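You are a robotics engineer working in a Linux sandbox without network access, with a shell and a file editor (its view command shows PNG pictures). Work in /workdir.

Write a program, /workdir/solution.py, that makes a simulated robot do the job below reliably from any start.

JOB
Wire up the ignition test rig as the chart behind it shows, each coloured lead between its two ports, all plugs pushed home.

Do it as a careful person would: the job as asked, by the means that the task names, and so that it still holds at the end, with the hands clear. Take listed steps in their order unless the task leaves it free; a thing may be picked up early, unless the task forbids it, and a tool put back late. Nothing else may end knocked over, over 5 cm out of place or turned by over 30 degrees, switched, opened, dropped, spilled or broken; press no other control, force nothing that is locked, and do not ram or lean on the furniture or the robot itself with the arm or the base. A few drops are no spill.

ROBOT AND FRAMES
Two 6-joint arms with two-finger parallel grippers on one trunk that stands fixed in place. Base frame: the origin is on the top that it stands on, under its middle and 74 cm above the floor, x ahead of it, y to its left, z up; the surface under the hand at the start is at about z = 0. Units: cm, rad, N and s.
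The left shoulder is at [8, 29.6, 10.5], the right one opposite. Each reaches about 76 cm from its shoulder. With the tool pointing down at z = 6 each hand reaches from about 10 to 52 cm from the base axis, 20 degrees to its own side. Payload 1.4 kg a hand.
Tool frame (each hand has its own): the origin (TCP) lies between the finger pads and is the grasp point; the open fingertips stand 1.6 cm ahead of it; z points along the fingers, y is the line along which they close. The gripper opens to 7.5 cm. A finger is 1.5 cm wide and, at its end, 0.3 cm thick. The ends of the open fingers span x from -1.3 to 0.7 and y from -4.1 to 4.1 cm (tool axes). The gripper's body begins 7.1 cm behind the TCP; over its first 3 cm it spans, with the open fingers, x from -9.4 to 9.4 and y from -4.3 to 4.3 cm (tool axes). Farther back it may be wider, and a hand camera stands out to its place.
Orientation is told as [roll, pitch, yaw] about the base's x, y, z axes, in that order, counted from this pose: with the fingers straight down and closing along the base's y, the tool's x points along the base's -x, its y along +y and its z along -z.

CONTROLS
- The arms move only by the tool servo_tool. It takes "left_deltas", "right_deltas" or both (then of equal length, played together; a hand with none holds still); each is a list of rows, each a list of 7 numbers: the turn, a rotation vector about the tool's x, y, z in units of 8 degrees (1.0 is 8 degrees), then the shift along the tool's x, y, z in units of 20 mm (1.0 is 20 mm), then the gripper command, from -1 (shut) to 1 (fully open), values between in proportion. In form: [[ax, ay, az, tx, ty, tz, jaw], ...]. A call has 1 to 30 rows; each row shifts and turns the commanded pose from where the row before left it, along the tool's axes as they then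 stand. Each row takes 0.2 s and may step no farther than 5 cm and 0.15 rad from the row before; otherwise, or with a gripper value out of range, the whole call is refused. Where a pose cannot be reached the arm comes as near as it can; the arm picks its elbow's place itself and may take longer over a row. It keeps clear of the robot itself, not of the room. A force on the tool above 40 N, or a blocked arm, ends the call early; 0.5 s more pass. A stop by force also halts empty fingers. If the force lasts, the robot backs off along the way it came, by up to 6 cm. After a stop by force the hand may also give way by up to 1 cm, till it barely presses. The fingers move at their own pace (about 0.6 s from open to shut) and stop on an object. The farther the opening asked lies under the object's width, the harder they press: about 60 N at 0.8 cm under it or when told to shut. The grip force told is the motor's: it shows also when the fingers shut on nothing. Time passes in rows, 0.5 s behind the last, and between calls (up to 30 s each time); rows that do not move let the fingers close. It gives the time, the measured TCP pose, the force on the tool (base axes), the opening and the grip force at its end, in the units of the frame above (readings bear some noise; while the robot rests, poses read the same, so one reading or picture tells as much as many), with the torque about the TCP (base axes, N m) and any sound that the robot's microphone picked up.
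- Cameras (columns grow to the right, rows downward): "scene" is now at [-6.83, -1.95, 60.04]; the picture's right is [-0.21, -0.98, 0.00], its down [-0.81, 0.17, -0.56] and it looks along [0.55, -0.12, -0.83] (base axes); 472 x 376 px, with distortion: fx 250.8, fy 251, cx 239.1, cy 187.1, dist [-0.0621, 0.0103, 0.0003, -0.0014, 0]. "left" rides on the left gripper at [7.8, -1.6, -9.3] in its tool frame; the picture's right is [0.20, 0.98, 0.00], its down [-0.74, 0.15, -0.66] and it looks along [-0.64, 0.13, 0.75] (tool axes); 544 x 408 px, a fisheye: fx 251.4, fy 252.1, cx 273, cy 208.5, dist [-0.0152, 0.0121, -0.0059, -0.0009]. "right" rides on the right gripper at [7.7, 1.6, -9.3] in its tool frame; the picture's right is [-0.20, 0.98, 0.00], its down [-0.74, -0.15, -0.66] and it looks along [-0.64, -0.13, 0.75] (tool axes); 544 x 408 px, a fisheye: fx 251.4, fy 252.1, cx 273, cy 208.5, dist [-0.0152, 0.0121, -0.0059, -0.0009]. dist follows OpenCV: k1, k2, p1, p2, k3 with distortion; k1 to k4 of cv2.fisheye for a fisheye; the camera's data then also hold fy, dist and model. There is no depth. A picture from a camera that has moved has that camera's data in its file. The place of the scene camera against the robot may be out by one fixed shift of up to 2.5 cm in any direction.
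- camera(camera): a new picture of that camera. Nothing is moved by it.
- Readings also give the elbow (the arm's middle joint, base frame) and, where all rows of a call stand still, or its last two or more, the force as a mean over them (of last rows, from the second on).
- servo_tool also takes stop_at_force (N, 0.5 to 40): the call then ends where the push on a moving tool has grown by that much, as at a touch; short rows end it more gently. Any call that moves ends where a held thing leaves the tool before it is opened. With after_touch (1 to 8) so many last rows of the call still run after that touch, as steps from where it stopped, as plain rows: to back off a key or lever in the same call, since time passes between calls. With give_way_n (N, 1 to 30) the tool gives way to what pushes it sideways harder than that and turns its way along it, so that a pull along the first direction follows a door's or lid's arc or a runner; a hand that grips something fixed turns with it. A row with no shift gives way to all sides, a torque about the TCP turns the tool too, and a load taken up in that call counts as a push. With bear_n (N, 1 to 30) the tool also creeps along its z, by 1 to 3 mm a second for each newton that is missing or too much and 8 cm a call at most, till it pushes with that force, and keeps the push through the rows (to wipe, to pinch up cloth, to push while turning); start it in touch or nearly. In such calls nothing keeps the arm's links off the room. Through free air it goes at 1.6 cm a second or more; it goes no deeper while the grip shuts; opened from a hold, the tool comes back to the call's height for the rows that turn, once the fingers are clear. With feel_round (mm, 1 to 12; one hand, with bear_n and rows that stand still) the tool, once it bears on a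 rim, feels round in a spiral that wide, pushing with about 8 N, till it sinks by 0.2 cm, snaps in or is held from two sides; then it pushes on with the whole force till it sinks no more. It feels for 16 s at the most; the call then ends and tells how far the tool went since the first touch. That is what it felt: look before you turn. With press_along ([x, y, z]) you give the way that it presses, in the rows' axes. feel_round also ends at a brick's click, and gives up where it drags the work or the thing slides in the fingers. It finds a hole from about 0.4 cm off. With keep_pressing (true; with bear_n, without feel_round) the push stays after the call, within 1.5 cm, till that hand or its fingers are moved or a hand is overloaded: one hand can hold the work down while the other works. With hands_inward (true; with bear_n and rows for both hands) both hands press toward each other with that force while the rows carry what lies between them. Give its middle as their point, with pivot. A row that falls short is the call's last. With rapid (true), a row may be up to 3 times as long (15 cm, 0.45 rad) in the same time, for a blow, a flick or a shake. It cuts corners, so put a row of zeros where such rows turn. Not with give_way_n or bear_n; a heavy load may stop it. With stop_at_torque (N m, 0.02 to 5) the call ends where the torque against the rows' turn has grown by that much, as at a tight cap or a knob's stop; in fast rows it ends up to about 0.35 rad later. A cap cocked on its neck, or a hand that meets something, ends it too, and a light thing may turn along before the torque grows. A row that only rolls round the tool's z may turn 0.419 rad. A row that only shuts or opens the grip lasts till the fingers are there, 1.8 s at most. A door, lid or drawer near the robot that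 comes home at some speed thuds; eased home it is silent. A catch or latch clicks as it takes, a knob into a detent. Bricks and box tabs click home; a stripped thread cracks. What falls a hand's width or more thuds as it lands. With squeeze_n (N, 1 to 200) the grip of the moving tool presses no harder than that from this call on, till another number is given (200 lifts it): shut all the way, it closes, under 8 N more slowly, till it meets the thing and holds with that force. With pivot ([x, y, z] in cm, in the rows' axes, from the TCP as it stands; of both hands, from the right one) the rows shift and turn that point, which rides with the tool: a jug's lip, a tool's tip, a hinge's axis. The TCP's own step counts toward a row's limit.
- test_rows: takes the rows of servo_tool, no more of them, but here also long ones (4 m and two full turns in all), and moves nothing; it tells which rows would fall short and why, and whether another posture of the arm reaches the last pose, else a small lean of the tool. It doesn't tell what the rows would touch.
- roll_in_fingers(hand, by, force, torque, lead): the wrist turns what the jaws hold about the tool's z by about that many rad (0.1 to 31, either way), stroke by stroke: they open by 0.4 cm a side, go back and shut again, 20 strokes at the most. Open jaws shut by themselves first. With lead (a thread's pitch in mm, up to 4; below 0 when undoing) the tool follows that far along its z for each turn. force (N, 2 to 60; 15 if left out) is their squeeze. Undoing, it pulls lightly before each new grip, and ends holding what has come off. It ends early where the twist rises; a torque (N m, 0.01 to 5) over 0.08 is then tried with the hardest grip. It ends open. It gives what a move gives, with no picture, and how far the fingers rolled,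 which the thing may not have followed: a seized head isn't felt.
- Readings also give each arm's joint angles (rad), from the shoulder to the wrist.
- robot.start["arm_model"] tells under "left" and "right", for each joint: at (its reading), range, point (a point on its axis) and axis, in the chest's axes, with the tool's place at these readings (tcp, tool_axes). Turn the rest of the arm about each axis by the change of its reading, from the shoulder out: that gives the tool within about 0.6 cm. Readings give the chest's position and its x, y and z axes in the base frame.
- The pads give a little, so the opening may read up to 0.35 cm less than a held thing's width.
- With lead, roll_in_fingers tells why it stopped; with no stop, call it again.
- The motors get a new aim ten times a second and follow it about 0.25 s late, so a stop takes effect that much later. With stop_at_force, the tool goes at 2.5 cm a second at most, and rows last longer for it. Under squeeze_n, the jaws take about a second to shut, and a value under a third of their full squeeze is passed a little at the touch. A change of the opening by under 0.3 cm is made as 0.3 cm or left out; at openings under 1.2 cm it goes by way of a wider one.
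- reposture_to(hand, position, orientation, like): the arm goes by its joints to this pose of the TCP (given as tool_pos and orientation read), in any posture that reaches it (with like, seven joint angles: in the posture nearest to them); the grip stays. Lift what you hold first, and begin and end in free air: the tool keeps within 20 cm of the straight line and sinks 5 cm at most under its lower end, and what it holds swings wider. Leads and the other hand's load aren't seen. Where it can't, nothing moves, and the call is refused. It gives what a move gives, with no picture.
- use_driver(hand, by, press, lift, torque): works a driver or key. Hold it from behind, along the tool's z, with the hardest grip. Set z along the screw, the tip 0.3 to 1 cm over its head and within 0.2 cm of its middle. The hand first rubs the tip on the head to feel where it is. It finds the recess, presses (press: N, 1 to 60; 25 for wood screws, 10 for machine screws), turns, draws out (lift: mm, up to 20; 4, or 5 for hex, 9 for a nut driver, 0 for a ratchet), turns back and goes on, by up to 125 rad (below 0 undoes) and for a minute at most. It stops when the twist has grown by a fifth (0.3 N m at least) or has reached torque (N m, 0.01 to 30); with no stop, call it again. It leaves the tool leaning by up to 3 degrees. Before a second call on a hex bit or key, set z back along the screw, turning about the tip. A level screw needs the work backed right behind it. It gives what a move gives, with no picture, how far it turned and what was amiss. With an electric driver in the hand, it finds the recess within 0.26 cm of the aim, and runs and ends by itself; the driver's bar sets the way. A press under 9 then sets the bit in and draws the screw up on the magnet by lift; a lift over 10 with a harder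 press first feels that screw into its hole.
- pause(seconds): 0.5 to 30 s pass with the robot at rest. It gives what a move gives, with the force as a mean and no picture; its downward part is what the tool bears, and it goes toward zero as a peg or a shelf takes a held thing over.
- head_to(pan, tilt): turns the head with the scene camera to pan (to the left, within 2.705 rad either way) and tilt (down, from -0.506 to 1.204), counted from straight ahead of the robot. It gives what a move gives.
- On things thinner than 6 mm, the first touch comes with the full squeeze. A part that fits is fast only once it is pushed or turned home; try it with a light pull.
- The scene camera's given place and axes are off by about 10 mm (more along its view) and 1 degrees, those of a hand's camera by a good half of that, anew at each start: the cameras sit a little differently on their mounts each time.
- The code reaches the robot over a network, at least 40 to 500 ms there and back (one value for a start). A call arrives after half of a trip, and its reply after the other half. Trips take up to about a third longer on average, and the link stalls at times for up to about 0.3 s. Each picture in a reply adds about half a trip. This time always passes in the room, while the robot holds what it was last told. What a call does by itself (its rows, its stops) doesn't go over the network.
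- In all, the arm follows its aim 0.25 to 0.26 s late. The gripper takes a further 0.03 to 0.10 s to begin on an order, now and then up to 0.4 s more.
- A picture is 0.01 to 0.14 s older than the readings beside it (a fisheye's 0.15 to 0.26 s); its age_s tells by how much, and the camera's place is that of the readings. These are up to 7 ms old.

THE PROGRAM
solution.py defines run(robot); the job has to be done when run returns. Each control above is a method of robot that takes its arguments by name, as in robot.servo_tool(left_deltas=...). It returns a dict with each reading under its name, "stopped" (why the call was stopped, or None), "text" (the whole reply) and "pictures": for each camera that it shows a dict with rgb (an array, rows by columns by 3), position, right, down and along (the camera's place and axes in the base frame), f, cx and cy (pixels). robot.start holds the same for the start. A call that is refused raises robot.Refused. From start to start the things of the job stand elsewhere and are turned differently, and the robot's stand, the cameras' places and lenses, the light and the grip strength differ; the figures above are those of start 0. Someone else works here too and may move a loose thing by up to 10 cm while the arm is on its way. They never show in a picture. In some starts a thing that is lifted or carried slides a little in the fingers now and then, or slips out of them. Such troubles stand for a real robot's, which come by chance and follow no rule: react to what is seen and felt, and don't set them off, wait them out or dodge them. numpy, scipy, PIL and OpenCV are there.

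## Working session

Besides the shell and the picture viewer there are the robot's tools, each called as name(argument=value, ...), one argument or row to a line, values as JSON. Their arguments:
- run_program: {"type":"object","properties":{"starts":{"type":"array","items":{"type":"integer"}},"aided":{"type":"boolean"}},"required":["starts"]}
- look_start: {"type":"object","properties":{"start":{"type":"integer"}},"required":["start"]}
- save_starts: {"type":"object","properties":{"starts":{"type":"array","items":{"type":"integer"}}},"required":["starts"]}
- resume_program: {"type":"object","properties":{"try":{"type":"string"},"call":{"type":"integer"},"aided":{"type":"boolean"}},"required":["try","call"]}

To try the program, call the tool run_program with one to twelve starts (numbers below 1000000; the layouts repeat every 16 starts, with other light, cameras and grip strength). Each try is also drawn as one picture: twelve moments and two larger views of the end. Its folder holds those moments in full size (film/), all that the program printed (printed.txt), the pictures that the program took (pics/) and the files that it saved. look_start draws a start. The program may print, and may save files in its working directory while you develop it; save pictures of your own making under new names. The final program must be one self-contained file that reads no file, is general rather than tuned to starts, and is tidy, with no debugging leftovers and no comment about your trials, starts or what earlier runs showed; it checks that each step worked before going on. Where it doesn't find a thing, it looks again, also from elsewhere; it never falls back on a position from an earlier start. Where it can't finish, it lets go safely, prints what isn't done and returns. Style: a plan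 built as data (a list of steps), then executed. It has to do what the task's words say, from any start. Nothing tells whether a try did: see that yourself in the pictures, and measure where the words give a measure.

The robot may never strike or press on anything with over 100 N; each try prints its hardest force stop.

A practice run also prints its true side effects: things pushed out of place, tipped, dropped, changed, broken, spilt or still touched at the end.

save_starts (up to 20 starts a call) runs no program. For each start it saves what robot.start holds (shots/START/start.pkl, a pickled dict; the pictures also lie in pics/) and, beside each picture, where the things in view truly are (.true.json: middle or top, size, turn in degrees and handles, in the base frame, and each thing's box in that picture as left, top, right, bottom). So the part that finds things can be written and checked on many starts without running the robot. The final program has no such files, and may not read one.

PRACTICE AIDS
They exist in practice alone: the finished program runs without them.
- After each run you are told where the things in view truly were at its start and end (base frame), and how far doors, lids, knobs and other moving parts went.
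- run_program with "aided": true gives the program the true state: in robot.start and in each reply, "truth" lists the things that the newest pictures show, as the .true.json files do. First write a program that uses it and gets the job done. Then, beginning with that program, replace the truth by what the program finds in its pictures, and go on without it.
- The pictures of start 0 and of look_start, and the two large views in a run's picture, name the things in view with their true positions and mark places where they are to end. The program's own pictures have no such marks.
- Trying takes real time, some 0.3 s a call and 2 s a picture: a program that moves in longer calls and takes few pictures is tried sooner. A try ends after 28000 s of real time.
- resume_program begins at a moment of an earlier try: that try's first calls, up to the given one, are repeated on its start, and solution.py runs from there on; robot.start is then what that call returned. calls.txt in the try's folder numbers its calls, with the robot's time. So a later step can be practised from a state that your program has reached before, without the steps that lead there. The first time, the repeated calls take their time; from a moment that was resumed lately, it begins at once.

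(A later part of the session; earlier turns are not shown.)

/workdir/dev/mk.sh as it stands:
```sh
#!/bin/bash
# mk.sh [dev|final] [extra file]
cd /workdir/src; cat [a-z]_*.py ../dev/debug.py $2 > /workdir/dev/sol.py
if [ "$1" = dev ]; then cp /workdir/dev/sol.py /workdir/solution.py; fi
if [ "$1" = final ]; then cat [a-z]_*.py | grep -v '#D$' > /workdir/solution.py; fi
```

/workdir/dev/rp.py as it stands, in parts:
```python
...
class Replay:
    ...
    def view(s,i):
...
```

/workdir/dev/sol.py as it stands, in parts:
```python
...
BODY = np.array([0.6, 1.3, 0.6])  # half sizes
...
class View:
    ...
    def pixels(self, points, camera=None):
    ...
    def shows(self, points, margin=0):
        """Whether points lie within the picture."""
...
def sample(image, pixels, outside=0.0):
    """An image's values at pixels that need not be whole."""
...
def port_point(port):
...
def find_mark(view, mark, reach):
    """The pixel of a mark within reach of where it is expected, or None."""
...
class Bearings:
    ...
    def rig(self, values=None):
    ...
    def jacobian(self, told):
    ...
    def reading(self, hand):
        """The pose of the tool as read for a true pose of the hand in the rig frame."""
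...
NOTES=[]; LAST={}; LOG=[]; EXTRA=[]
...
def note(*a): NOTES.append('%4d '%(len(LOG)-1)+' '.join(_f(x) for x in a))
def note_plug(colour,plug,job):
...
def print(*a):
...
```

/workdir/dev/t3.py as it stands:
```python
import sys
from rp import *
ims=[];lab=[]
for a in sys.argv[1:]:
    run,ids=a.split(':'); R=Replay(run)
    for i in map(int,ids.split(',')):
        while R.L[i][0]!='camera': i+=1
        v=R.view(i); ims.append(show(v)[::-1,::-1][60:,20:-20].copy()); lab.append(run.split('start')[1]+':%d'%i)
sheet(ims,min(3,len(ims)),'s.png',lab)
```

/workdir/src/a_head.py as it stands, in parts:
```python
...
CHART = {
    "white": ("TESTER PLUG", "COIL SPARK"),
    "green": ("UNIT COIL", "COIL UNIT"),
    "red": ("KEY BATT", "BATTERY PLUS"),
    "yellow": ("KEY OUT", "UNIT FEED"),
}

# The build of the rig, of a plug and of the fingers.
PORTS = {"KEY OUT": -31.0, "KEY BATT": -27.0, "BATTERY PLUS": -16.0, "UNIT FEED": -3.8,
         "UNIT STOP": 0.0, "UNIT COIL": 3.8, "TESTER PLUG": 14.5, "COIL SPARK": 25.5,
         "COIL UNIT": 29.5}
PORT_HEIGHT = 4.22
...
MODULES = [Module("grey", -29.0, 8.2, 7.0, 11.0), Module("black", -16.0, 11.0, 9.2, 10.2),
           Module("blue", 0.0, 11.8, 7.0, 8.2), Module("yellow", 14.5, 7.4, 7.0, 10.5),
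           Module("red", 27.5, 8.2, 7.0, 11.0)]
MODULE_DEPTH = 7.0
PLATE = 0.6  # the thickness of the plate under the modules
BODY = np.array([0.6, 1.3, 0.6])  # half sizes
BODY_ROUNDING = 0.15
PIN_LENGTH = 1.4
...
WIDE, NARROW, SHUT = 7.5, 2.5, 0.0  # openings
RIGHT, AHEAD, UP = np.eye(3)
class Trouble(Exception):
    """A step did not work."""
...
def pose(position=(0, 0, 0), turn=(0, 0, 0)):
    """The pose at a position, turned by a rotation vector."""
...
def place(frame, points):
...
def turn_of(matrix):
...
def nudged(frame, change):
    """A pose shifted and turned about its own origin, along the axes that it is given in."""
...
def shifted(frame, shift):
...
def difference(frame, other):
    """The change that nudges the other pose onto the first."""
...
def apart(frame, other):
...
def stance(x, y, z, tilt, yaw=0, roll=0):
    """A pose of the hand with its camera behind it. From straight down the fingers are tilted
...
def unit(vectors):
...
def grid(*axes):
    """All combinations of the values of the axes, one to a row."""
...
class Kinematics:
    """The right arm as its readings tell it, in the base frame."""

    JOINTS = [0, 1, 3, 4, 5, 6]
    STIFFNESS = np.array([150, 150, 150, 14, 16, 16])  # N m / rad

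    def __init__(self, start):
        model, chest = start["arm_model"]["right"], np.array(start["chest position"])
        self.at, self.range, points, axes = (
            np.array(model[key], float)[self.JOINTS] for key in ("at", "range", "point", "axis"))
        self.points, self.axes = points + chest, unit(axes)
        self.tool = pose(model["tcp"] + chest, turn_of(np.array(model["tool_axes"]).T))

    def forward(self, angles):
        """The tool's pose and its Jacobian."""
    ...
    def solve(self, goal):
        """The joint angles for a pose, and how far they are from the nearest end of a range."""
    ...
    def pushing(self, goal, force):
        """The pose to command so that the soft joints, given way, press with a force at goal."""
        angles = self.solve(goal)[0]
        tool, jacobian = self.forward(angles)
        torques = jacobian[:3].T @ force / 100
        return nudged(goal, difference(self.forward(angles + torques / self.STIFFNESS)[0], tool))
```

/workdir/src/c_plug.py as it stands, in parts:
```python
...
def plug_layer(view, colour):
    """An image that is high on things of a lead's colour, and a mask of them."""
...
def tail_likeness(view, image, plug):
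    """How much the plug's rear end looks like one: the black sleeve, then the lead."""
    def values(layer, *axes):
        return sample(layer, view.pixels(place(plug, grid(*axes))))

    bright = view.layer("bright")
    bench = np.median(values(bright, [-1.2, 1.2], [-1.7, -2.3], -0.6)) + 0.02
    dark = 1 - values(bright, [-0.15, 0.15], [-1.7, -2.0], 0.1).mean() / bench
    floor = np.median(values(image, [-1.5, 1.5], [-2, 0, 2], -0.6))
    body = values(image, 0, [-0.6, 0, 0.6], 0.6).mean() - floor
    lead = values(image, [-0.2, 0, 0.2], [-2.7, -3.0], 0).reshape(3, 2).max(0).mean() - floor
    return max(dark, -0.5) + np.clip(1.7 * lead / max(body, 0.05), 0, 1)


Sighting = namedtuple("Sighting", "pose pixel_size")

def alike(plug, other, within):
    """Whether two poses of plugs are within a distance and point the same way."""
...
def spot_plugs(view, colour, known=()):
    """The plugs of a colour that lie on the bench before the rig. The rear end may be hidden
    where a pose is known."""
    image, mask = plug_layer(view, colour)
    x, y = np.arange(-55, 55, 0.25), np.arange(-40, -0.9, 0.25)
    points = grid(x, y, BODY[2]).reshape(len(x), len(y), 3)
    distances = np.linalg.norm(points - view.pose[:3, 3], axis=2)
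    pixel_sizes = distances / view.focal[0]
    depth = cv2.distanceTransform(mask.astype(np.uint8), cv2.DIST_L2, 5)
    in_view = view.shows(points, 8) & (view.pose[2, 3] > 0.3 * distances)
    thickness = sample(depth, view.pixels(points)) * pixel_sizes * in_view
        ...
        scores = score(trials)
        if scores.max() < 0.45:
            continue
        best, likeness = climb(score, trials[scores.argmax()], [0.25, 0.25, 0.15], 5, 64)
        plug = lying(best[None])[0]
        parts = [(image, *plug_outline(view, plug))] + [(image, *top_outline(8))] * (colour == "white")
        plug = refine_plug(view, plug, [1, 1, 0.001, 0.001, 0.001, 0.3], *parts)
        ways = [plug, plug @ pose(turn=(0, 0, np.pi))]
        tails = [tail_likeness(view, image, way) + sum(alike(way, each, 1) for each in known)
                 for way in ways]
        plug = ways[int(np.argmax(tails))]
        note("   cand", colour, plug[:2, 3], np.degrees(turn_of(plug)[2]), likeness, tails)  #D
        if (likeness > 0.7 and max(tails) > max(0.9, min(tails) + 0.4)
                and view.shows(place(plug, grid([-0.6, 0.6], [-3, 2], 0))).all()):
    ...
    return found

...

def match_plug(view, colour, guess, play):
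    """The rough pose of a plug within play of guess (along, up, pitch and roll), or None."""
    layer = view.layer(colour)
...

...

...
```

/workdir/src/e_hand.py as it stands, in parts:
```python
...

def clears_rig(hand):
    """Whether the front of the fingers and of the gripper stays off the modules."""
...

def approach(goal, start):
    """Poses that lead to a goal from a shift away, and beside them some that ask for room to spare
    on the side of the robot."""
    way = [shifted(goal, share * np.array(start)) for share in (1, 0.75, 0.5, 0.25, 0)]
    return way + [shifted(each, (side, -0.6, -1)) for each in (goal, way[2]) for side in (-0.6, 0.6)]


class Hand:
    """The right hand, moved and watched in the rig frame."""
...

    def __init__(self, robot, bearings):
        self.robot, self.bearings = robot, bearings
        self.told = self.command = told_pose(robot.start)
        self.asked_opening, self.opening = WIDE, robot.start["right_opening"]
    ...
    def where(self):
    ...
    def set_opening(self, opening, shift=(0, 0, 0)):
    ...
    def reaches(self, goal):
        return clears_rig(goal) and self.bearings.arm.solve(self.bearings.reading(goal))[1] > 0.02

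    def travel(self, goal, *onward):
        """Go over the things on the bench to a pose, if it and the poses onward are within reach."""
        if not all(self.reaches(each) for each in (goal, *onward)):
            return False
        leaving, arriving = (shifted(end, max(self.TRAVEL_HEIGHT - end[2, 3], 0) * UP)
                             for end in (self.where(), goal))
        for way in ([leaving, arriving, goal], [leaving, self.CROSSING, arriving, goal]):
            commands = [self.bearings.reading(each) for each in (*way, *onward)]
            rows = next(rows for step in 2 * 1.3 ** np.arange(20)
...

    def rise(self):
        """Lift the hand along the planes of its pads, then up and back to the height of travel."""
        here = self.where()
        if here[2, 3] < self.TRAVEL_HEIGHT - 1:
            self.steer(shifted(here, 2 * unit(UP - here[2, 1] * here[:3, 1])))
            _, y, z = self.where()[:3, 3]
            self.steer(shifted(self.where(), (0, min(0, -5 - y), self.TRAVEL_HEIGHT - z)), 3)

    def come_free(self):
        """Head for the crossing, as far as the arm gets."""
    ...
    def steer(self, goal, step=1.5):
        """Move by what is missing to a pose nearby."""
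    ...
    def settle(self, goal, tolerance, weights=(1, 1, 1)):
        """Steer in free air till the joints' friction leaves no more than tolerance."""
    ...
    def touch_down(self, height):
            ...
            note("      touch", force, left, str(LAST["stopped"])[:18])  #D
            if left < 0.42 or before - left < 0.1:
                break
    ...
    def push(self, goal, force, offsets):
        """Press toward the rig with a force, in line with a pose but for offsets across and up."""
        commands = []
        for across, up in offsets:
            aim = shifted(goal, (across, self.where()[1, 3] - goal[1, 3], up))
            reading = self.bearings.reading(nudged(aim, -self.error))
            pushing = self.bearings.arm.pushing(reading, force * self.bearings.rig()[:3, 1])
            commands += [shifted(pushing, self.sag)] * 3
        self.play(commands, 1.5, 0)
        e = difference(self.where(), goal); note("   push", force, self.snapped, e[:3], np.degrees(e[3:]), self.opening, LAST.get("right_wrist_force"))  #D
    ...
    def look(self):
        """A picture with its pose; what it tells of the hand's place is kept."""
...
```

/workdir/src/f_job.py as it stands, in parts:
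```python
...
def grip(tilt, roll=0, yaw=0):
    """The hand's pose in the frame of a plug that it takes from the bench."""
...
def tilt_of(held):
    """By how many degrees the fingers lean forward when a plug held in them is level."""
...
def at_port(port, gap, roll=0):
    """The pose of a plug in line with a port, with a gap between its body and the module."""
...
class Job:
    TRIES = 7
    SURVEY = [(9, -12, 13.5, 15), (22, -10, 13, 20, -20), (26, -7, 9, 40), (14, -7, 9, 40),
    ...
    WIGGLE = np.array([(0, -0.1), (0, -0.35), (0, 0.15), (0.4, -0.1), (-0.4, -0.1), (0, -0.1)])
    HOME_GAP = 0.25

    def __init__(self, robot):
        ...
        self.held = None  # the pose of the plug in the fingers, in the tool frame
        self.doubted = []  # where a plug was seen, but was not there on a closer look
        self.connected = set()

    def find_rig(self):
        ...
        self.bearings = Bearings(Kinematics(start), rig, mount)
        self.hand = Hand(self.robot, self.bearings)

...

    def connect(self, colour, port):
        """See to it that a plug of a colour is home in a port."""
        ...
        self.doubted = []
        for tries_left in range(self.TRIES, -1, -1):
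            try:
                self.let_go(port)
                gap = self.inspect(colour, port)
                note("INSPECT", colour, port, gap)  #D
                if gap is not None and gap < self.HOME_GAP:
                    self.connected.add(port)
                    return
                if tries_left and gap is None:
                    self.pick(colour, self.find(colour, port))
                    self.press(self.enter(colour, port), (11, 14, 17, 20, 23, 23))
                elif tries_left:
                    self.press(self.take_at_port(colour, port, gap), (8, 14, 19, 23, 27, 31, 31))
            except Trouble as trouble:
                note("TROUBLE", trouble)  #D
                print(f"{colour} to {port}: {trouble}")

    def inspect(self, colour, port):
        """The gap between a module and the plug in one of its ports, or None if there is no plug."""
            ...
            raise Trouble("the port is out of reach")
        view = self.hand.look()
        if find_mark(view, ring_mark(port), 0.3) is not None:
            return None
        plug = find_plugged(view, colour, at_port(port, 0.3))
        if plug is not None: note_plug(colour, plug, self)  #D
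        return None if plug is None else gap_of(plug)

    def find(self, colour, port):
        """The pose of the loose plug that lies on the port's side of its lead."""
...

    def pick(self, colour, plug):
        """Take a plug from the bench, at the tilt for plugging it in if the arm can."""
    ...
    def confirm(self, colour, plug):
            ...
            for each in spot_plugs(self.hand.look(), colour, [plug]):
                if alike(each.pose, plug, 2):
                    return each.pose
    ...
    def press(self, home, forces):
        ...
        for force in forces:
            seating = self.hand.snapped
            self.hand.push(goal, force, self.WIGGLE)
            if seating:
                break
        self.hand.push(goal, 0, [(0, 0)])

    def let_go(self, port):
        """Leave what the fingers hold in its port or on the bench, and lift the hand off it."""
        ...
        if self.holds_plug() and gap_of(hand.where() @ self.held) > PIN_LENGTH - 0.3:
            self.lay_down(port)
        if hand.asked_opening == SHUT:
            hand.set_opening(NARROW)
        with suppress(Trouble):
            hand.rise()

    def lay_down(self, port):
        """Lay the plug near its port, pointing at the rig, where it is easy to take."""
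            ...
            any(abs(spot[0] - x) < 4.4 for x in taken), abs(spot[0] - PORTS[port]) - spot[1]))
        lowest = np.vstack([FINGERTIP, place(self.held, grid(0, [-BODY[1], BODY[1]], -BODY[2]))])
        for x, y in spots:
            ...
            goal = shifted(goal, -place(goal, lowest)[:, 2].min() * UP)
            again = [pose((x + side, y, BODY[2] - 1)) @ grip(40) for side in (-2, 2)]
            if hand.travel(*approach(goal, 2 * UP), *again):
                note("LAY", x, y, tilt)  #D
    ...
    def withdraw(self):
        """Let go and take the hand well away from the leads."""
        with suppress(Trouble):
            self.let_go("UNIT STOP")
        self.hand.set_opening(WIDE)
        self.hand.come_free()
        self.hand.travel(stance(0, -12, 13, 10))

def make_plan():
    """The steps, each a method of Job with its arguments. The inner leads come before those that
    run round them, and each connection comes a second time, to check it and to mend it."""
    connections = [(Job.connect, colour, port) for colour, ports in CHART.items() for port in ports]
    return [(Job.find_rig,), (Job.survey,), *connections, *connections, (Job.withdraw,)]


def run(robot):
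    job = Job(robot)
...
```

```bash
cd /workdir; python3 - <<'E'
def sub(f,a,b):
    s=open(f).read(); assert s.count(a)==1,(f,a,s.count(a)); open(f,'w').write(s.replace(a,b))
def cut(f,a,b,new):
    s=open(f).read(); i=s.index(a); j=s.index(b,i); open(f,'w').write(s[:i]+new+s[j:])
f='src/a_head.py'
sub(f,'''    "red": ("KEY BATT", "BATTERY PLUS"),
    "yellow": ("KEY OUT", "UNIT FEED"),
''','''    "yellow": ("KEY OUT", "UNIT FEED"),
    "red": ("KEY BATT", "BATTERY PLUS"),
''')
sub(f,'''np.array([150, 150, 150, 14, 16, 16])  # N m / rad
''','''np.array([200, 200, 200, 15.5, 13.5, 16])  # N m / rad
    MOST_GIVE = 0.32  # a joint that gives way by much more counts as blocked
''')
sub(f,'''        torques = jacobian[:3].T @ force / 100
        return nudged(goal, difference(self.forward(angles + torques / self.STIFFNESS)[0], tool))''','''        give = jacobian[:3].T @ force / 100 / self.STIFFNESS
        give /= max(1, np.abs(give).max() / self.MOST_GIVE)
        return nudged(goal, difference(self.forward(angles + give)[0], tool))''')

f='src/c_plug.py'
cut(f,'    lead = values(image, [-0.2','Sighting =','''    lead = values(image, np.linspace(-0.5, 0.5, 6), [-2.7, -3.1, -3.6, -4.2], 0).reshape(6, 4).max(0)
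    lead = np.sort(lead)[-2:].mean() - floor
    room = place(plug, -2.7 * AHEAD)[1] < PLATE_EDGE
    return max(dark, -0.5) + room * np.clip(1.7 * lead / max(body, 0.05), 0, 1)


''')
sub(f,'''Sighting = namedtuple("Sighting", "pose pixel_size")''','''Sighting = namedtuple("Sighting", "pose sure pixel_size")''')
sub(f,'''    """The plugs of a colour that lie on the bench before the rig. The rear end may be hidden
    where a pose is known."""''','''    """The plugs of a colour that lie on the bench before the rig. Less has to show of one where
    its pose is known."""''')
cut(f,'        tails = [tail_likeness(view','def match_plug','''        credits = np.array([any(alike(way, each, 1) for each in known) for way in ways])
        tails = credits + [tail_likeness(view, image, way) for way in ways]
        plug, likeness = ways[tails.argmax()], likeness + 0.2 * credits.any()
        note("   cand", colour, plug[:2, 3], np.degrees(turn_of(plug)[2]), likeness, tails)  #D
        sure = likeness > 0.7 and tails.max() > 0.9 and np.ptp(tails) > 0.4
        if (sure or likeness > 0.82 and np.ptp(tails) > 0.2) and in_the_open(view, plug):
            found.append(Sighting(plug, sure, pixel_sizes[cell]))
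    return found


def in_the_open(view, plug):
    """Whether a plug lies well within a picture, off the plate and not in line with a port."""
    beside_ports = [port_point(port) - 1.6 * AHEAD - view.pose[:3, 3] for port in PORTS]
    misses = np.linalg.norm(np.cross(beside_ports, unit(plug[:3, 3] - view.pose[:3, 3])), axis=1)
    return (view.shows(place(plug, grid([-0.6, 0.6], [-3, 2], 0))).all()
            and plug[1, 3] < PLATE_EDGE and misses.min() > 0.8)


def distinct(sightings):
    """Of the sightings of each plug, the best."""
    kept = []
    for sighting in sorted(sightings, key=lambda each: (not each.sure, each.pixel_size)):
        if all(apart(sighting.pose, other.pose) > (1.3 if sighting.sure else 2.5) for other in kept):
            kept.append(sighting)
    return kept


def clutter(view, colours, x, y):
    """How much of the room that a plug needs on the bench is covered by leads of some colours."""
    mask = np.any([plug_layer(view, colour)[1] for colour in colours], 0).astype(np.float32)
    room = grid(x + np.arange(-2, 2.1, 0.2), y + np.arange(-3, 2.1, 0.2), 0.4)
    return sample(mask, view.pixels(room), 0.1).mean()


''')
sub('src/a_head.py','''PLATE = 0.6  # the thickness of the plate under the modules
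''','''PLATE = 0.6  # the thickness of the plate under the modules
PLATE_EDGE = -1.0
''')

f='src/e_hand.py'
cut(f,'def clears_rig','def approach','''def clears_rig(hand, plugged):
    """Whether the fingers and the gripper stay off the modules and the plugs in some ports."""
    x, y, z = place(hand, np.vstack([np.linspace([0.7 * end, side, 1.6], [8.5 * end, 3 * side, -7.1], 19)
                                     for end in (-1, 1) for side in (-1.5, 0, 1.5)])).T
    front = -0.3 if hand[2, 3] < 4 else 0.3
    hits = [(np.abs(x - each.middle) < each.width / 2 + 1) & (y > front) & (z < each.highest + 0.5)
            for each in MODULES]
    hits += [(np.abs(x - PORTS[port]) < 0.9) & (y > -3.6) & (z < PORT_HEIGHT + 0.8) for port in plugged]
    return not np.any(hits)


''')
sub(f,'''    def __init__(self, robot, bearings):
        self.robot, self.bearings = robot, bearings
''','''    def __init__(self, robot, bearings, plugged):
        self.robot, self.bearings, self.plugged = robot, bearings, plugged
''')
sub(f,'''        return clears_rig(goal) and self.bearings.arm.solve(self.bearings.reading(goal))[1] > 0.02
''','''        return (clears_rig(goal, self.plugged)
                and self.bearings.arm.solve(self.bearings.reading(goal))[1] > 0.02)

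    def above(self, low):
        """A pose lifted to the height of travel, and drawn off the rig and toward the crossing."""
        shift = 2 * unit((self.CROSSING - low)[:3, 3] * [1, 1, 0]) * (low[2, 3] < self.TRAVEL_HEIGHT - 1)
        shift[1:] = min(shift[1], -6 - low[1, 3]), max(self.TRAVEL_HEIGHT - low[2, 3], 0)
        return shifted(low, shift)
''')
sub(f,'''        leaving, arriving = (shifted(end, max(self.TRAVEL_HEIGHT - end[2, 3], 0) * UP)
                             for end in (self.where(), goal))
''','''        leaving, arriving = self.above(self.where()), self.above(goal)
''')
cut(f,'    def rise(self):','    def come_free','''    def rise(self):
        """Lift the hand along the planes of its pads, and then to the height of travel."""
        here = self.where()
        if here[2, 3] < self.TRAVEL_HEIGHT - 1:
            self.steer(shifted(here, 2 * unit(UP - here[2, 1] * here[:3, 1])))
        if apart(self.above(self.where()), self.where()) > 0.5:
            self.steer(self.above(self.where()), 3)

''')
sub(f,'if left < 0.42 or before - left < 0.1:','if left < 0.42 or (before - left < 0.1 and force > 8):')
sub(f,'''        """Press toward the rig with a force, in line with a pose but for offsets across and up."""
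        commands = []
''','''        """Press toward the rig with a force, in line with a pose but for offsets across and up.
        A little of the force goes downward, which eases the wrist."""
        commands, vector = [], self.bearings.rig()[:3, :3] @ (force * (AHEAD - 0.12 * UP))
''')
sub(f,'''            pushing = self.bearings.arm.pushing(reading, force * self.bearings.rig()[:3, 1])
            commands += [shifted(pushing, self.sag)] * 3
''','''            commands += [shifted(self.bearings.arm.pushing(reading, vector), self.sag)] * 3
''')

f='src/f_job.py'
sub(f,'TRIES = 7','TRIES = 4')
sub(f,'HOME_GAP = 0.25','HOME_GAP = 0.15')
sub(f,'Hand(self.robot, self.bearings)','Hand(self.robot, self.bearings, self.connected)')
sub(f,'''        self.doubted = []  # where''','''        self.overview = None  # the last picture of the bench before a port
        self.doubted = []  # where''')
sub(f,'''    def connect(self, colour, port):''','''    def wire(self, colour):
        """Connect a lead, first at the end with the shorter way, as each end drags the other."""
        ports = CHART[colour]
        if self.connected.isdisjoint(ports):
            with suppress(Trouble):
                plugs = sorted(self.search(colour, 2, ports), key=lambda plug: plug[0, 3])
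                ends = zip(sorted(ports, key=PORTS.get), (plugs[0], plugs[-1]))
                ways = {port: apart(plug, at_port(port, 0)) for port, plug in ends}
                ports = sorted(ports, key=ways.get)
        for port in ports:
            self.connect(colour, port)

    def connect(self, colour, port):''')
sub(f,'''        self.doubted = []
        for tries_left''','''        for tries_left''')
sub(f,'''                self.let_go(port)
                gap =''','''                self.let_go(colour, port)
                gap =''')
sub(f,'(11, 14, 17, 20, 23, 23))','(11, 14, 17, 20, 23, 26, 29))')
sub(f,'(8, 14, 19, 23, 27, 31, 31))','(8, 14, 19, 23, 26, 29, 32, 32))')
sub(f,'''                print(f"{colour} to {port}: {trouble}")
''','''                print(f"{colour} to {port}: {trouble}")
''')
sub(f,'''                    self.connected.add(port)
                    return
''','''                    self.connected.add(port)
                    break
''')
sub(f,'''                print(f"{colour} to {port}: {trouble}")
''','''                print(f"{colour} to {port}: {trouble}")
        self.doubted.clear()
''')
sub(f,'''        view = self.hand.look()
        if find_mark(view, ring_mark''','''        view = self.overview = self.hand.look()
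        if find_mark(view, ring_mark''')
cut(f,'    def find(self, colour, port):','    def pick(','''    def search(self, colour, count, ports):
        """The poses of a count of loose plugs, looked for from more and more places near ports."""
        seen, middle = [], np.mean([PORTS[port] for port in ports])
        self.hand.asked_opening = WIDE
        for x, y in sorted(self.LOOKOUTS, key=lambda each: np.hypot(each[0] - middle, each[1] + 5)):
            if any(self.hand.travel(stance(x, y, *each)) for each in ((12, 5), (11, 20), (11, 20, -30))):
                seen = distinct(seen + spot_plugs(self.hand.look(), colour))
            else:  #D
                note("lookout skip", x, y)  #D
            doubts = [2 * (not each.sure) + any(apart(each.pose, gone) < 1.5 for gone in self.doubted)
                      for each in seen]
            if doubts.count(0) >= count:
                break
        if not seen:
            raise Trouble("no plug is seen")
        return [seen[index].pose for index in np.argsort(doubts, kind="stable")[:count]]

    def find(self, colour, port):
        """The pose of the loose plug that lies on the port's side of its lead."""
        other, = set(CHART[colour]) - {port}
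        ports = [port] if other in self.connected else [port, other]
        return max(self.search(colour, len(ports), ports),
                   key=lambda plug: plug[0, 3] * (PORTS[port] - PORTS[other]))

''')
sub(f,'''        note_plug(colour, plug, self)  #D
        hand.settle(shifted(plug @ grasp, 1.6 * UP), 0.15)''','''        note_plug(colour, plug, self)  #D
        if not hand.reaches(plug @ grasp):
            raise Trouble("the plug lies otherwise than it seemed")
        hand.settle(shifted(plug @ grasp, 1.6 * UP), 0.15)''')
sub(f,'''                if alike(each.pose, plug, 2):''','''                if each.sure and alike(each.pose, plug, 2):''')
sub(f,'''            seating = self.hand.snapped
            self.hand.push(goal, force, self.WIGGLE)
            if seating:
                break
''','''            self.hand.push(goal, force, self.WIGGLE)
            if self.hand.snapped:
                break
''')
sub(f,'def let_go(self, port):','def let_go(self, colour, port):')
sub(f,'self.lay_down(port)','self.lay_down(colour, port)')
cut(f,'    def lay_down(self, port):','        lowest = np.vstack','''    def lay_down(self, colour, port):
        """Lay the plug on a free spot near its port, pointing at the rig, where it is easy to take."""
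        hand, tilt = self.hand, np.clip(tilt_of(self.held), -5, 40)
        spots = grid(PORTS[port] + np.arange(-12, 13), [-6, -8, -10, -12])
        spots = sorted(spots, key=lambda spot: np.hypot(spot[0] - PORTS[port], spot[1] + 7)
                       + 150 * clutter(self.overview, set(CHART) - {colour}, *spot))
''')
sub(f,'''        with suppress(Trouble):
            self.let_go("UNIT STOP")
        self.hand.set_opening(WIDE)
''','''        self.hand.set_opening(WIDE)
''')
sub(f,'"""Let go and take the hand well away from the leads."""','"""Open the hand and take it well away from the leads."""')
cut(f,'def make_plan','def run','''def make_plan():
    """The steps, each a method of Job with its arguments. The leads come round three times, to
    check them, and to make up for what another lead was in the way of."""
    wiring = [(Job.wire, colour) for colour in CHART]
    return [(Job.find_rig,), (Job.survey,), *wiring * 3, (Job.withdraw,)]


''')
E
cat > dev/x1.py <<'E'
_plan=make_plan
def make_plan(): return _plan()[:6]+_plan()[-1:]
E
cd dev; ./mk.sh dev /workdir/dev/x1.py; python3 - <<'E'
from rp import *
import time
for run,i,c in (('017_start1',319,'red'),('017_start1',325,'red'),('017_start8',81,'white'),('017_start1',714,'yellow'),('017_start1',717,'yellow'),('017_start1',711,'yellow'),('017_start5',347,'yellow')):
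    R=Replay(run); sol.NOTES.clear(); v=R.view(i); f=spot_plugs(v,c)
    print(run,i,[(x.pose[:2,3].round(1),x.sure) for x in f],[n[10:] for n in sol.NOTES if float(n.split(']')[1].split()[1])>.55])
R=Replay('017_start1'); v=R.view(316); t=time.time()
for y in (-6,-8,-10,-12): print(' '.join('%2d'%(150*clutter(v,['red','green','white'],x,y)) for x in range(-36,-10)))
print(time.time()-t)
for p in PORTS:
    print(p,[clears_rig(g,set(PORTS)-{p,'UNIT STOP'}) for r in (0,20,40,50) for g in [at_port(p,0,r)@grip(40)]],[all(clears_rig(g,set(PORTS)-{p,'UNIT STOP'}) for g in approach(at_port(p,0,r)@grip(40),-3*AHEAD)) for r in (0,20,40,50)])
E
```

```text
017_start1 319 [(array([ -7.7, -11.6]), np.True_)] ['nd red [-7.68 -11.56] -63.05 0.95 [0.07 1.48]']
017_start1 325 [(array([ -7.8, -11.6]), np.True_)] ['nd red [-7.78 -11.58] -63.48 0.94 [-0.19 1.50]']
017_start8 81 [] ['nd white [28.29 -2.63] 11.13 0.56 [1.66 -0.50]']
017_start1 714 [(array([-29. ,  -2.5]), np.True_)] ['nd yellow [-4.98 -6.70] 170.88 0.71 [-0.45 -0.07]', 'nd yellow [-28.96 -2.48] -108.72 0.75 [-0.29 0.90]', 'nd yellow [-17.00 -7.94] -99.90 0.63 [0.06 0.09]', 'nd yellow [-7.34 -7.97] -112.26 0.62 [0.32 0.58]', 'nd yellow [-14.71 -7.96] 90.94 0.60 [0.16 0.10]', 'nd yellow [-12.63 -7.93] -86.74 0.58 [0.13 0.27]', 'nd yellow [-3.43 -14.46] -117.57 0.57 [0.06 0.19]']
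017_start1 717 [] ['nd yellow [-28.35 -1.98] -86.40 0.72 [0.02 0.06]']
017_start1 711 [] ['nd yellow [-4.82 -6.95] 1.22 0.57 [0.50 -0.26]', 'nd yellow [-32.37 -2.08] 70.83 0.57 [0.81 0.52]', 'nd yellow [-26.67 -3.02] -130.56 0.68 [0.69 1.02]', 'nd yellow [-31.08 -2.34] 84.67 0.65 [1.23 1.04]', 'nd yellow [-13.22 -7.87] -86.01 0.63 [0.13 0.70]']
017_start5 347 [(array([-17.9,  -1.7]), np.True_)] ['nd yellow [-17.92 -1.68] -56.84 0.88 [-0.50 1.60]']
 0  0  0  0  0  0  4 11 17 22 25 22 21 20 19 15 10  6  1  0  0  0  0  0  0  0
 0  0  0  0  0  0  0  0  5 11 16 21 21 20 20 21 21 19 14  9  3  0  0  0  0  0
 0  0  0  0  0  0  0  0  0  0  0  2  7 12 17 20 21 23 24 22 18 12  6  2  1  2
 0  0  0  0  0  0  0  1  1  1  1  1  1  1  1  1  4 11 16 20 22 19 18 18 15 12
0.4055664539337158
KEY OUT [True, True, False, False] [True, False, False, False]
KEY BATT [True, True, True, True] [True, True, True, True]
BATTERY PLUS [True, True, True, True] [True, True, True, True]
UNIT FEED [True, True, True, True] [True, True, True, False]
UNIT STOP [True, True, False, False] [True, False, False, False]
UNIT COIL [True, True, True, True] [True, True, True, True]
TESTER PLUG [True, True, True, True] [True, True, True, True]
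COIL SPARK [True, True, False, False] [True, False, False, False]
COIL UNIT [True, True, True, True] [True, True, True, True]
```

```bash
cd /workdir; python3 - <<'E'
def sub(f,a,b):
    s=open(f).read(); assert s.count(a)==1,(f,a,s.count(a)); open(f,'w').write(s.replace(a,b))
def cut(f,a,b,new):
    s=open(f).read(); i=s.index(a); j=s.index(b,i); open(f,'w').write(s[:i]+new+s[j:])
f='src/e_hand.py'
cut(f,'def approach','class Hand','''def approach(goal, start):
    """Poses that lead to a goal from a shift away."""
    return [shifted(goal, share * start) for share in (1, 0.75, 0.5, 0.25, 0)]


''')
sub(f,'< 0.9) & (y > -3.6) & (z < PORT_HEIGHT + 0.8)','< 0.6) & (y > -3.6) & (z < PORT_HEIGHT + 0.6)')
sub(f,'''        """Go over the things on the bench to a pose, if it and the poses onward are within reach."""''','''        """Go over the things on the bench to a pose, if the arm can, and can go on through the
        poses onward with room to spare."""''')
sub(f,'''        for way in ([leaving, arriving''','''        spare = [shifted(each, (side, -0.6, -1)) for each in onward[::-2] for side in (-0.6, 0.6)]
        for way in ([leaving, arriving''')
sub(f,'(*way, *onward)]','(*way, *onward, *spare)]')
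f='src/f_job.py'
sub(f,'''            again = [pose((x + side, y, BODY[2] - 1)) @ grip(40) for side in (-2, 2)]
            if hand.travel(*approach(goal, 2 * UP), *again):''','''            if hand.travel(*approach(goal, 2 * UP), pose((x - 1, y, BODY[2])) @ grip(40)):''')
E
cd dev; ./mk.sh dev /workdir/dev/x1.py; python3 - <<'E'
from rp import *
print([all(clears_rig(g,{'KEY BATT'}) for g in approach(at_port('KEY OUT',0,r)@grip(40),-3*AHEAD)) for r in (0,20,30,40,50)])
E
python3 t3.py 017_start1:711,714,717
```

```text
[True, True, True, True, False]
```

View /workdir/view/s.png

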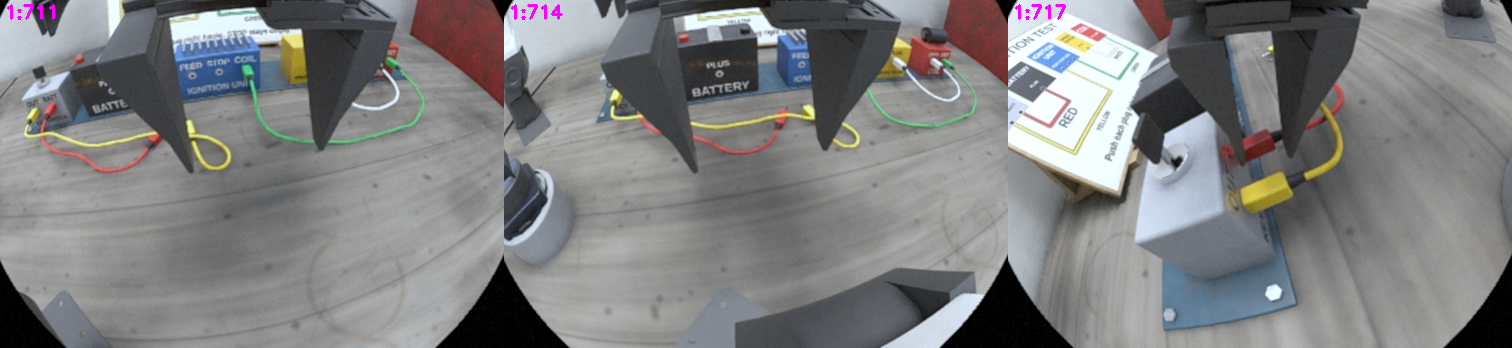

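```bash
cd /workdir; python3 - <<'E'
def sub(f,a,b):
    s=open(f).read(); assert s.count(a)==1,(f,a,s.count(a)); open(f,'w').write(s.replace(a,b))
sub('src/c_plug.py','''        sure = likeness > 0.7 and tails.max() > 0.9 and np.ptp(tails) > 0.4
''','''        sure = likeness > 0.7 and tails.max() > 0.9 and np.ptp(tails) > 0.4 and pixel_sizes[cell] < 0.125
''')
E
cd dev; ./mk.sh dev /workdir/dev/x1.py; python3 -c "import sol"
```

```text
(no output)
```

run_program(
  starts=[1,3,5,8,2,4,6,7],
  aided=true,
)

```text
start 1: the program ran to its end; ended at 784 s after 420 calls; force stops 0; side effects: none; picture: runs/018_start1/film.png
truly, at the start (base frame, cm): red lead middle [21.8, -18.5, 0.3]; red plug middle [24.7, -9.0, 0.6], turned -71.0 degrees; red plug middle [30.2, -23.9, 0.6], turned -70.0 degrees; yellow lead middle [15.8, -9.4, 0.3]; yellow plug middle [12.1, 6.6, 0.6], turned -47.0 degrees; yellow plug middle [32.2, -11.5, 0.6], turned -37.0 degrees; green lead middle [45.3, -43.6, 0.2]; green plug middle [38.4, -27.9, 0.6], turned -34.0 degrees; green plug middle [62.5, -44.1, 0.6], turned -34.0 degrees; white lead middle [44.0, -40.9, 0.3]; white plug middle [43.9, -30.9, 0.6], turned -53.0 degrees
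truly, at the end (base frame, cm): red lead middle [20.4, -5.8, 3.3]; red plug middle [21.4, 3.1, 4.2], turned -46.0 degrees; red plug middle [29.3, -4.7, 4.2], turned -45.0 degrees; yellow lead middle [21.6, -10.3, 1.8]; yellow plug middle [18.7, 5.9, 4.2], turned -45.0 degrees; yellow plug middle [37.8, -13.4, 4.2], turned -45.0 degrees; green lead middle [45.5, -34.6, 1.8]; green plug middle [43.3, -18.7, 4.2], turned -45.0 degrees; green plug middle [61.4, -36.9, 4.2], turned -45.0 degrees; white lead middle [49.7, -35.1, 3.4]; white plug middle [50.7, -26.3, 4.2], turned -46.0 degrees; white plug middle [58.6, -34.0, 4.2], turned -45.0 degrees
All leads are connected.
calls 421 pics 90 clock 783.8 real 943 troubles 0

start 3: the program ran to its end; ended at 882 s after 562 calls; force stops 0; side effects: none; picture: runs/018_start3/film.png
truly, at the start (base frame, cm): red lead middle [18.2, -11.8, 0.3]; red plug middle [20.4, -2.0, 0.6], turned -66.0 degrees; red plug middle [26.9, -16.6, 0.6], turned -66.0 degrees; yellow lead middle [16.0, -15.7, 0.2]; yellow plug middle [12.8, 1.1, 0.6], turned -47.0 degrees; yellow plug middle [32.6, -20.1, 0.6], turned -47.0 degrees; green lead middle [41.6, -38.4, 0.2]; green plug middle [37.9, -21.7, 0.6], turned -45.0 degrees; white lead middle [45.1, -40.0, 0.3]; white plug middle [40.8, -31.0, 0.6], turned -28.0 degrees; white plug middle [54.9, -38.5, 0.6], turned -28.0 degrees
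truly, at the end (base frame, cm): red lead middle [20.4, -5.8, 3.3]; red plug middle [21.4, 3.0, 4.2], turned -46.0 degrees; red plug middle [29.2, -4.7, 4.2], turned -45.0 degrees; yellow lead middle [21.7, -10.3, 1.8]; yellow plug middle [18.6, 5.9, 4.2], turned -45.0 degrees; yellow plug middle [37.9, -13.3, 4.2], turned -45.0 degrees; green lead middle [45.5, -34.6, 1.8]; green plug middle [43.2, -18.8, 4.2], turned -45.0 degrees; green plug middle [61.4, -36.8, 4.2], turned -45.0 degrees; white lead middle [49.8, -35.1, 3.3]; white plug middle [50.8, -26.2, 4.2], turned -45.0 degrees; white plug middle [58.6, -34.0, 4.2], turned -45.0 degrees
All leads are connected.
calls 563 pics 97 clock 881.8 real 1075 troubles 3

start 5: the program ran to its end; ended at 838 s after 565 calls; force stops 0; side effects: none; picture: runs/018_start5/film.png
truly, at the start (base frame, cm): red lead middle [10.3, -9.5, 0.3]; red plug middle [10.2, 0.2, 0.6], turned -55.0 degrees; red plug middle [20.1, -12.1, 0.6], turned -53.0 degrees; yellow lead middle [14.9, -17.7, 0.3]; yellow plug middle [21.2, -2.1, 0.6], turned -79.0 degrees; yellow plug middle [27.3, -30.2, 0.6], turned -84.0 degrees; green lead middle [40.4, -39.1, 0.2]; green plug middle [32.4, -23.3, 0.6], turned -33.0 degrees; green plug middle [56.8, -39.0, 0.6], turned -33.0 degrees; white lead middle [40.1, -33.0, 0.3]; white plug middle [40.4, -23.0, 0.6], turned -55.0 degrees; white plug middle [49.5, -36.2, 0.6], turned -55.0 degrees
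truly, at the end (base frame, cm): red lead middle [16.8, -2.2, 3.3]; red plug middle [17.9, 6.6, 4.2], turned -46.0 degrees; red plug middle [25.7, -1.2, 4.2], turned -45.0 degrees; yellow lead middle [18.0, -6.6, 1.9]; yellow plug middle [15.1, 9.5, 4.2], turned -45.0 degrees; yellow plug middle [34.3, -9.8, 4.2], turned -45.0 degrees; green lead middle [42.7, -31.6, 1.8]; green plug middle [39.7, -15.1, 4.2], turned -45.0 degrees; green plug middle [57.9, -33.3, 4.2], turned -45.0 degrees; white lead middle [46.2, -31.5, 3.4]; white plug middle [47.3, -22.7, 4.2], turned -46.0 degrees; white plug middle [55.1, -30.5, 4.2], turned -45.0 degrees
All leads are connected.
calls 566 pics 103 clock 837.5 real 1078 troubles 2

start 8: the program ran to its end; ended at 695 s after 432 calls; force stops 1, the hardest at 40 N; side effects: none; picture: runs/018_start8/film.png
truly, at the start (base frame, cm): red lead middle [21.3, -27.7, 0.3]; red plug middle [16.0, -19.3, 0.6], turned -21.0 degrees; red plug middle [30.9, -25.1, 0.6], turned -21.0 degrees; yellow lead middle [15.3, -10.6, 0.2]; yellow plug middle [11.4, 6.1, 0.6], turned -45.0 degrees; yellow plug middle [32.0, -14.3, 0.6], turned -45.0 degrees; green lead middle [42.8, -40.6, 0.2]; green plug middle [37.2, -24.5, 0.6], turned -39.0 degrees; green plug middle [59.8, -42.7, 0.6], turned -39.0 degrees; white lead middle [42.8, -38.5, 0.3]; white plug middle [38.3, -29.7, 0.6], turned -26.0 degrees; white plug middle [52.6, -36.8, 0.6], turned -26.0 degrees
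truly, at the end (base frame, cm): red lead middle [20.7, -5.9, 3.1]; red plug middle [21.5, 3.1, 4.2], turned -45.0 degrees; red plug middle [29.3, -4.7, 4.2], turned -44.0 degrees; yellow lead middle [21.6, -10.3, 1.8]; yellow plug middle [18.7, 5.9, 4.2], turned -45.0 degrees; yellow plug middle [37.8, -13.4, 4.2], turned -45.0 degrees; green lead middle [45.5, -34.6, 1.8]; green plug middle [43.3, -18.7, 4.2], turned -45.0 degrees; green plug middle [61.4, -36.9, 4.2], turned -45.0 degrees; white lead middle [49.7, -35.2, 3.4]; white plug middle [50.8, -26.3, 4.2], turned -45.0 degrees; white plug middle [58.5, -34.1, 4.2], turned -44.0 degrees
All leads are connected.
calls 433 pics 90 clock 694.9 real 876 troubles 1

start 2: the program ran to its end; ended at 721 s after 506 calls; force stops 0; side effects: none; picture: runs/018_start2/film.png
truly, at the start (base frame, cm): red lead middle [18.3, -11.2, 0.3]; red plug middle [14.6, -1.9, 0.6], turned -32.0 degrees; red plug middle [28.3, -10.3, 0.6], turned -32.0 degrees; yellow lead middle [13.5, -17.6, 0.2]; yellow plug middle [9.7, -0.9, 0.6], turned -45.0 degrees; yellow plug middle [30.1, -21.5, 0.6], turned -45.0 degrees; green lead middle [43.2, -45.1, 0.2]; green plug middle [38.5, -28.6, 0.6], turned -42.0 degrees; white lead middle [44.4, -33.1, 0.8]; white plug middle [42.9, -23.1, 0.6], turned -46.0 degrees; white plug middle [54.0, -34.6, 0.6], turned -46.0 degrees
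truly, at the end (base frame, cm): red lead middle [20.4, -5.9, 3.3]; red plug middle [21.3, 2.9, 4.2], turned -46.0 degrees; red plug middle [29.3, -4.7, 4.2], turned -44.0 degrees; yellow lead middle [24.3, -7.1, 4.2]; yellow plug middle [18.7, 5.9, 4.2], turned -43.0 degrees; yellow plug middle [37.8, -13.4, 4.2], turned -45.0 degrees; green lead middle [45.4, -34.6, 1.8]; green plug middle [43.3, -18.7, 4.2], turned -45.0 degrees; green plug middle [61.4, -36.9, 4.2], turned -45.0 degrees; white lead middle [50.0, -35.3, 4.3]; white plug middle [50.8, -26.2, 4.2], turned -45.0 degrees; white plug middle [58.6, -34.0, 4.2], turned -45.0 degrees
All leads are connected.
calls 507 pics 86 clock 721.0 real 1039 troubles 1

start 4: the program ran to its end; ended at 724 s after 480 calls; force stops 0; side effects: none; picture: runs/018_start4/film.png
truly, at the start (base frame, cm): red lead middle [24.0, -20.0, 0.3]; red plug middle [23.9, -10.2, 0.6], turned -51.0 degrees; red plug middle [33.9, -22.7, 0.6], turned -51.0 degrees; yellow lead middle [16.4, -20.9, 0.3]; yellow plug middle [19.2, -4.0, 0.6], turned -67.0 degrees; yellow plug middle [30.4, -30.8, 0.6], turned -67.0 degrees; green lead middle [30.3, -42.8, 0.2]; green plug middle [27.1, -26.0, 0.6], turned -47.0 degrees; green plug middle [46.8, -47.3, 0.6], turned -47.0 degrees; white lead middle [43.6, -35.9, 0.3]; white plug middle [43.0, -26.0, 0.6], turned -50.0 degrees; white plug middle [53.3, -38.2, 0.6], turned -50.0 degrees
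truly, at the end (base frame, cm): red lead middle [19.9, -5.4, 3.3]; red plug middle [21.5, 3.1, 4.2], turned -46.0 degrees; red plug middle [29.2, -4.7, 4.2], turned -45.0 degrees; yellow lead middle [21.7, -10.3, 1.8]; yellow plug middle [18.7, 5.9, 4.2], turned -45.0 degrees; yellow plug middle [37.9, -13.3, 4.2], turned -45.0 degrees; green lead middle [45.4, -34.5, 1.8]; green plug middle [43.3, -18.7, 4.2], turned -45.0 degrees; green plug middle [61.4, -36.9, 4.2], turned -45.0 degrees; white lead middle [49.8, -35.1, 3.3]; white plug middle [50.8, -26.2, 4.2], turned -45.0 degrees; white plug middle [58.6, -34.0, 4.2], turned -44.0 degrees
All leads are connected.
calls 481 pics 96 clock 724.1 real 937 troubles 1

start 6: the program ran to its end; ended at 642 s after 409 calls; force stops 0; side effects: none; picture: runs/018_start6/film.png
truly, at the start (base frame, cm): red lead middle [20.7, -16.6, 0.3]; red plug middle [15.4, -8.1, 0.6], turned -21.0 degrees; red plug middle [30.3, -14.0, 0.6], turned -21.0 degrees; yellow lead middle [18.8, -16.5, 0.2]; yellow plug middle [12.1, -0.8, 0.6], turned -35.0 degrees; yellow plug middle [35.9, -17.4, 0.6], turned -35.0 degrees; green lead middle [41.2, -42.9, 0.2]; green plug middle [37.0, -26.3, 0.6], turned -44.0 degrees; white lead middle [44.7, -41.8, 0.3]; white plug middle [41.1, -32.5, 0.6], turned -32.0 degrees; white plug middle [54.7, -40.9, 0.6], turned -32.0 degrees
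truly, at the end (base frame, cm): red lead middle [20.7, -5.9, 2.9]; red plug middle [21.4, 3.0, 4.2], turned -45.0 degrees; red plug middle [29.3, -4.7, 4.2], turned -44.0 degrees; yellow lead middle [22.1, -9.4, 2.7]; yellow plug middle [18.6, 5.9, 4.2], turned -45.0 degrees; yellow plug middle [37.9, -13.3, 4.2], turned -45.0 degrees; green lead middle [45.4, -34.6, 1.9]; green plug middle [43.3, -18.7, 4.2], turned -45.0 degrees; green plug middle [61.4, -36.8, 4.2], turned -46.0 degrees; white lead middle [49.8, -35.1, 3.4]; white plug middle [50.8, -26.2, 4.2], turned -45.0 degrees; white plug middle [58.6, -34.0, 4.2], turned -44.0 degrees
All leads are connected.
calls 410 pics 78 clock 641.8 real 839 troubles 0

start 7: the program ran to its end; ended at 756 s after 448 calls; force stops 1, the hardest at 40 N; side effects: none; picture: runs/018_start7/film.png
truly, at the start (base frame, cm): red lead middle [22.9, -18.7, 0.3]; red plug middle [22.4, -8.6, 0.6], turned -49.0 degrees; red plug middle [32.4, -20.9, 0.6], turned -47.0 degrees; yellow lead middle [16.0, -10.0, 0.3]; yellow plug middle [12.1, 6.6, 0.6], turned -45.0 degrees; yellow plug middle [32.8, -13.4, 0.6], turned -45.0 degrees; green lead middle [39.8, -47.5, 0.2]; green plug middle [30.7, -33.1, 0.6], turned -26.0 degrees; white lead middle [42.1, -37.5, 0.3]; white plug middle [42.1, -27.6, 0.6], turned -53.0 degrees; white plug middle [51.7, -40.4, 0.6], turned -53.0 degrees
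truly, at the end (base frame, cm): red lead middle [20.4, -5.7, 3.2]; red plug middle [21.4, 3.0, 4.2], turned -46.0 degrees; red plug middle [29.3, -4.7, 4.2], turned -45.0 degrees; yellow lead middle [21.7, -10.3, 1.8]; yellow plug middle [18.6, 5.9, 4.2], turned -45.0 degrees; yellow plug middle [37.9, -13.3, 4.2], turned -45.0 degrees; green lead middle [45.5, -34.7, 1.8]; green plug middle [43.3, -18.7, 4.2], turned -45.0 degrees; green plug middle [61.4, -36.9, 4.2], turned -45.0 degrees; white lead middle [49.7, -35.0, 3.4]; white plug middle [50.8, -26.2, 4.2], turned -46.0 degrees; white plug middle [58.6, -34.0, 4.2], turned -45.0 degrees
All leads are connected.
calls 449 pics 87 clock 755.6 real 966 troubles 1
```

```bash
cd /workdir/dev; python3 sm.py '018_*' | cut -c1-380
```

```text
018_start1 clean: 14/0.13 11/0.00 17/0.02 17/0.08 17/-0.00 14/0.05 17/0.00
   g:UNIT @141 pick(35 -5 9 grip 40 -10 -20) p snap14 gap=-0.08 
018_start2 clean: 17/-0.06 14/0.01 20/-0.01 14/-0.09 23/0.09 17/0.03
   y:OUT @334 pick(-32 -12 11 grip -5 0 -20) !342:the plug has to be taken anew lay(-25.00,-10.00) @369 pick(-24 -10 -4) p snap17 gap=0.01 
   r:BATT @461 pick(-31 -7 9 grip 40 10 0) p gap=0.13
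018_start3 clean: 14/-0.06 14/-0.00 17/0.00 17/0.08 17/0.05
   g:COIL @133 pick(2 -7 0) p p p snap14 gap=0.06 
   g:UNIT !259:no plug is seen !266:the port is out of reach @274 pick(31 -7 2) p snap14 gap=-0.07 
   y:OUT @339 pick(-31 -8 -4 grip 25 0 0) !346:the plug has to be taken anew lay(-29.00,-6.00) @367 pick(-29 -5 -1) p snap20 gap=-0.01 
018_start4 clean: 14/-0.02 14/-0.00 20/-0.00 14/-0.03 20/-0.02 14/-0.00 14/0.14
   y:FEED @319 pick(6 -10 -58) !328:the plug has to be taken anew lay(-3.80,-6.00) @345 pick(-3 -5 2) p snap17 gap=-0.06 
018_start5 clean: 17/-0.01 11/-0.04 14/-0.09 17/-0.01 17/0.03
   y:OUT @260 pick(-18 -5 -32) roll30 p STOPreach, approached as far as the arm can: row 1 (row 1: the arm would meet the robot's body !276:the arm was stopped lay(-26.00,-6.00) @331 pick(-25 -5 -2) roll40 p snap17 gap=-0.05 
   y:FEED @389 pick(2 -20 -64 grip 40 -10 0) p snap23 gap=-0.00 
   r:BATT @453 pick(-28 -11 -10 grip 25 10 0) !460:the plug has to be taken anew lay(-26.00,-6.00) @487 pick(-26 -5 -7 grip 40 0 20) p snap17 gap=0.02 
018_start6 clean: 14/-0.07 11/-0.02 20/-0.02 14/-0.09 17/-0.08 14/-0.04
   y:OUT @278 pick(-30 -10 9 grip 40 10 20) p snap11 gap=0.01 
   r:BATT @369 pick(-32 -11 39 grip 40 10 0) p snap14 gap=0.09
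018_start7 clean: 14/-0.00 23/-0.01 23/-0.01 23/0.05 20/0.12 14/0.05
   w:SPARK @78 pick(30 -7 -18) p snap14 gap=0.15 regrip52/0 STOPright hand): the force on the tool passed its limit at 40 N (the readings are from after t !123:the arm was stopped gap=0.01 
   g:UNIT @158 pick(32 -10 19 grip 40 -10 0) p snap11 gap=0.01 
018_start8 clean: 11/0.04 14/0.08 20/-0.04 20/0.08 20/0.01 14/-0.06
   g:UNIT @135 pick(32 -6 8) STOPreach, approached as far as the arm can: row 1 (row 1: the arm can't take that pose from t !137:the arm was stopped STOPreach, approached as far as the arm can: row 2 (row 2: the arm can't take that pose from t @149 pick(32 -6 4) p snap14 gap=-0.13 
   y:OUT @292 pick(-35 -6 25 grip 40 10 0) p snap14 gap=-0.03 
```

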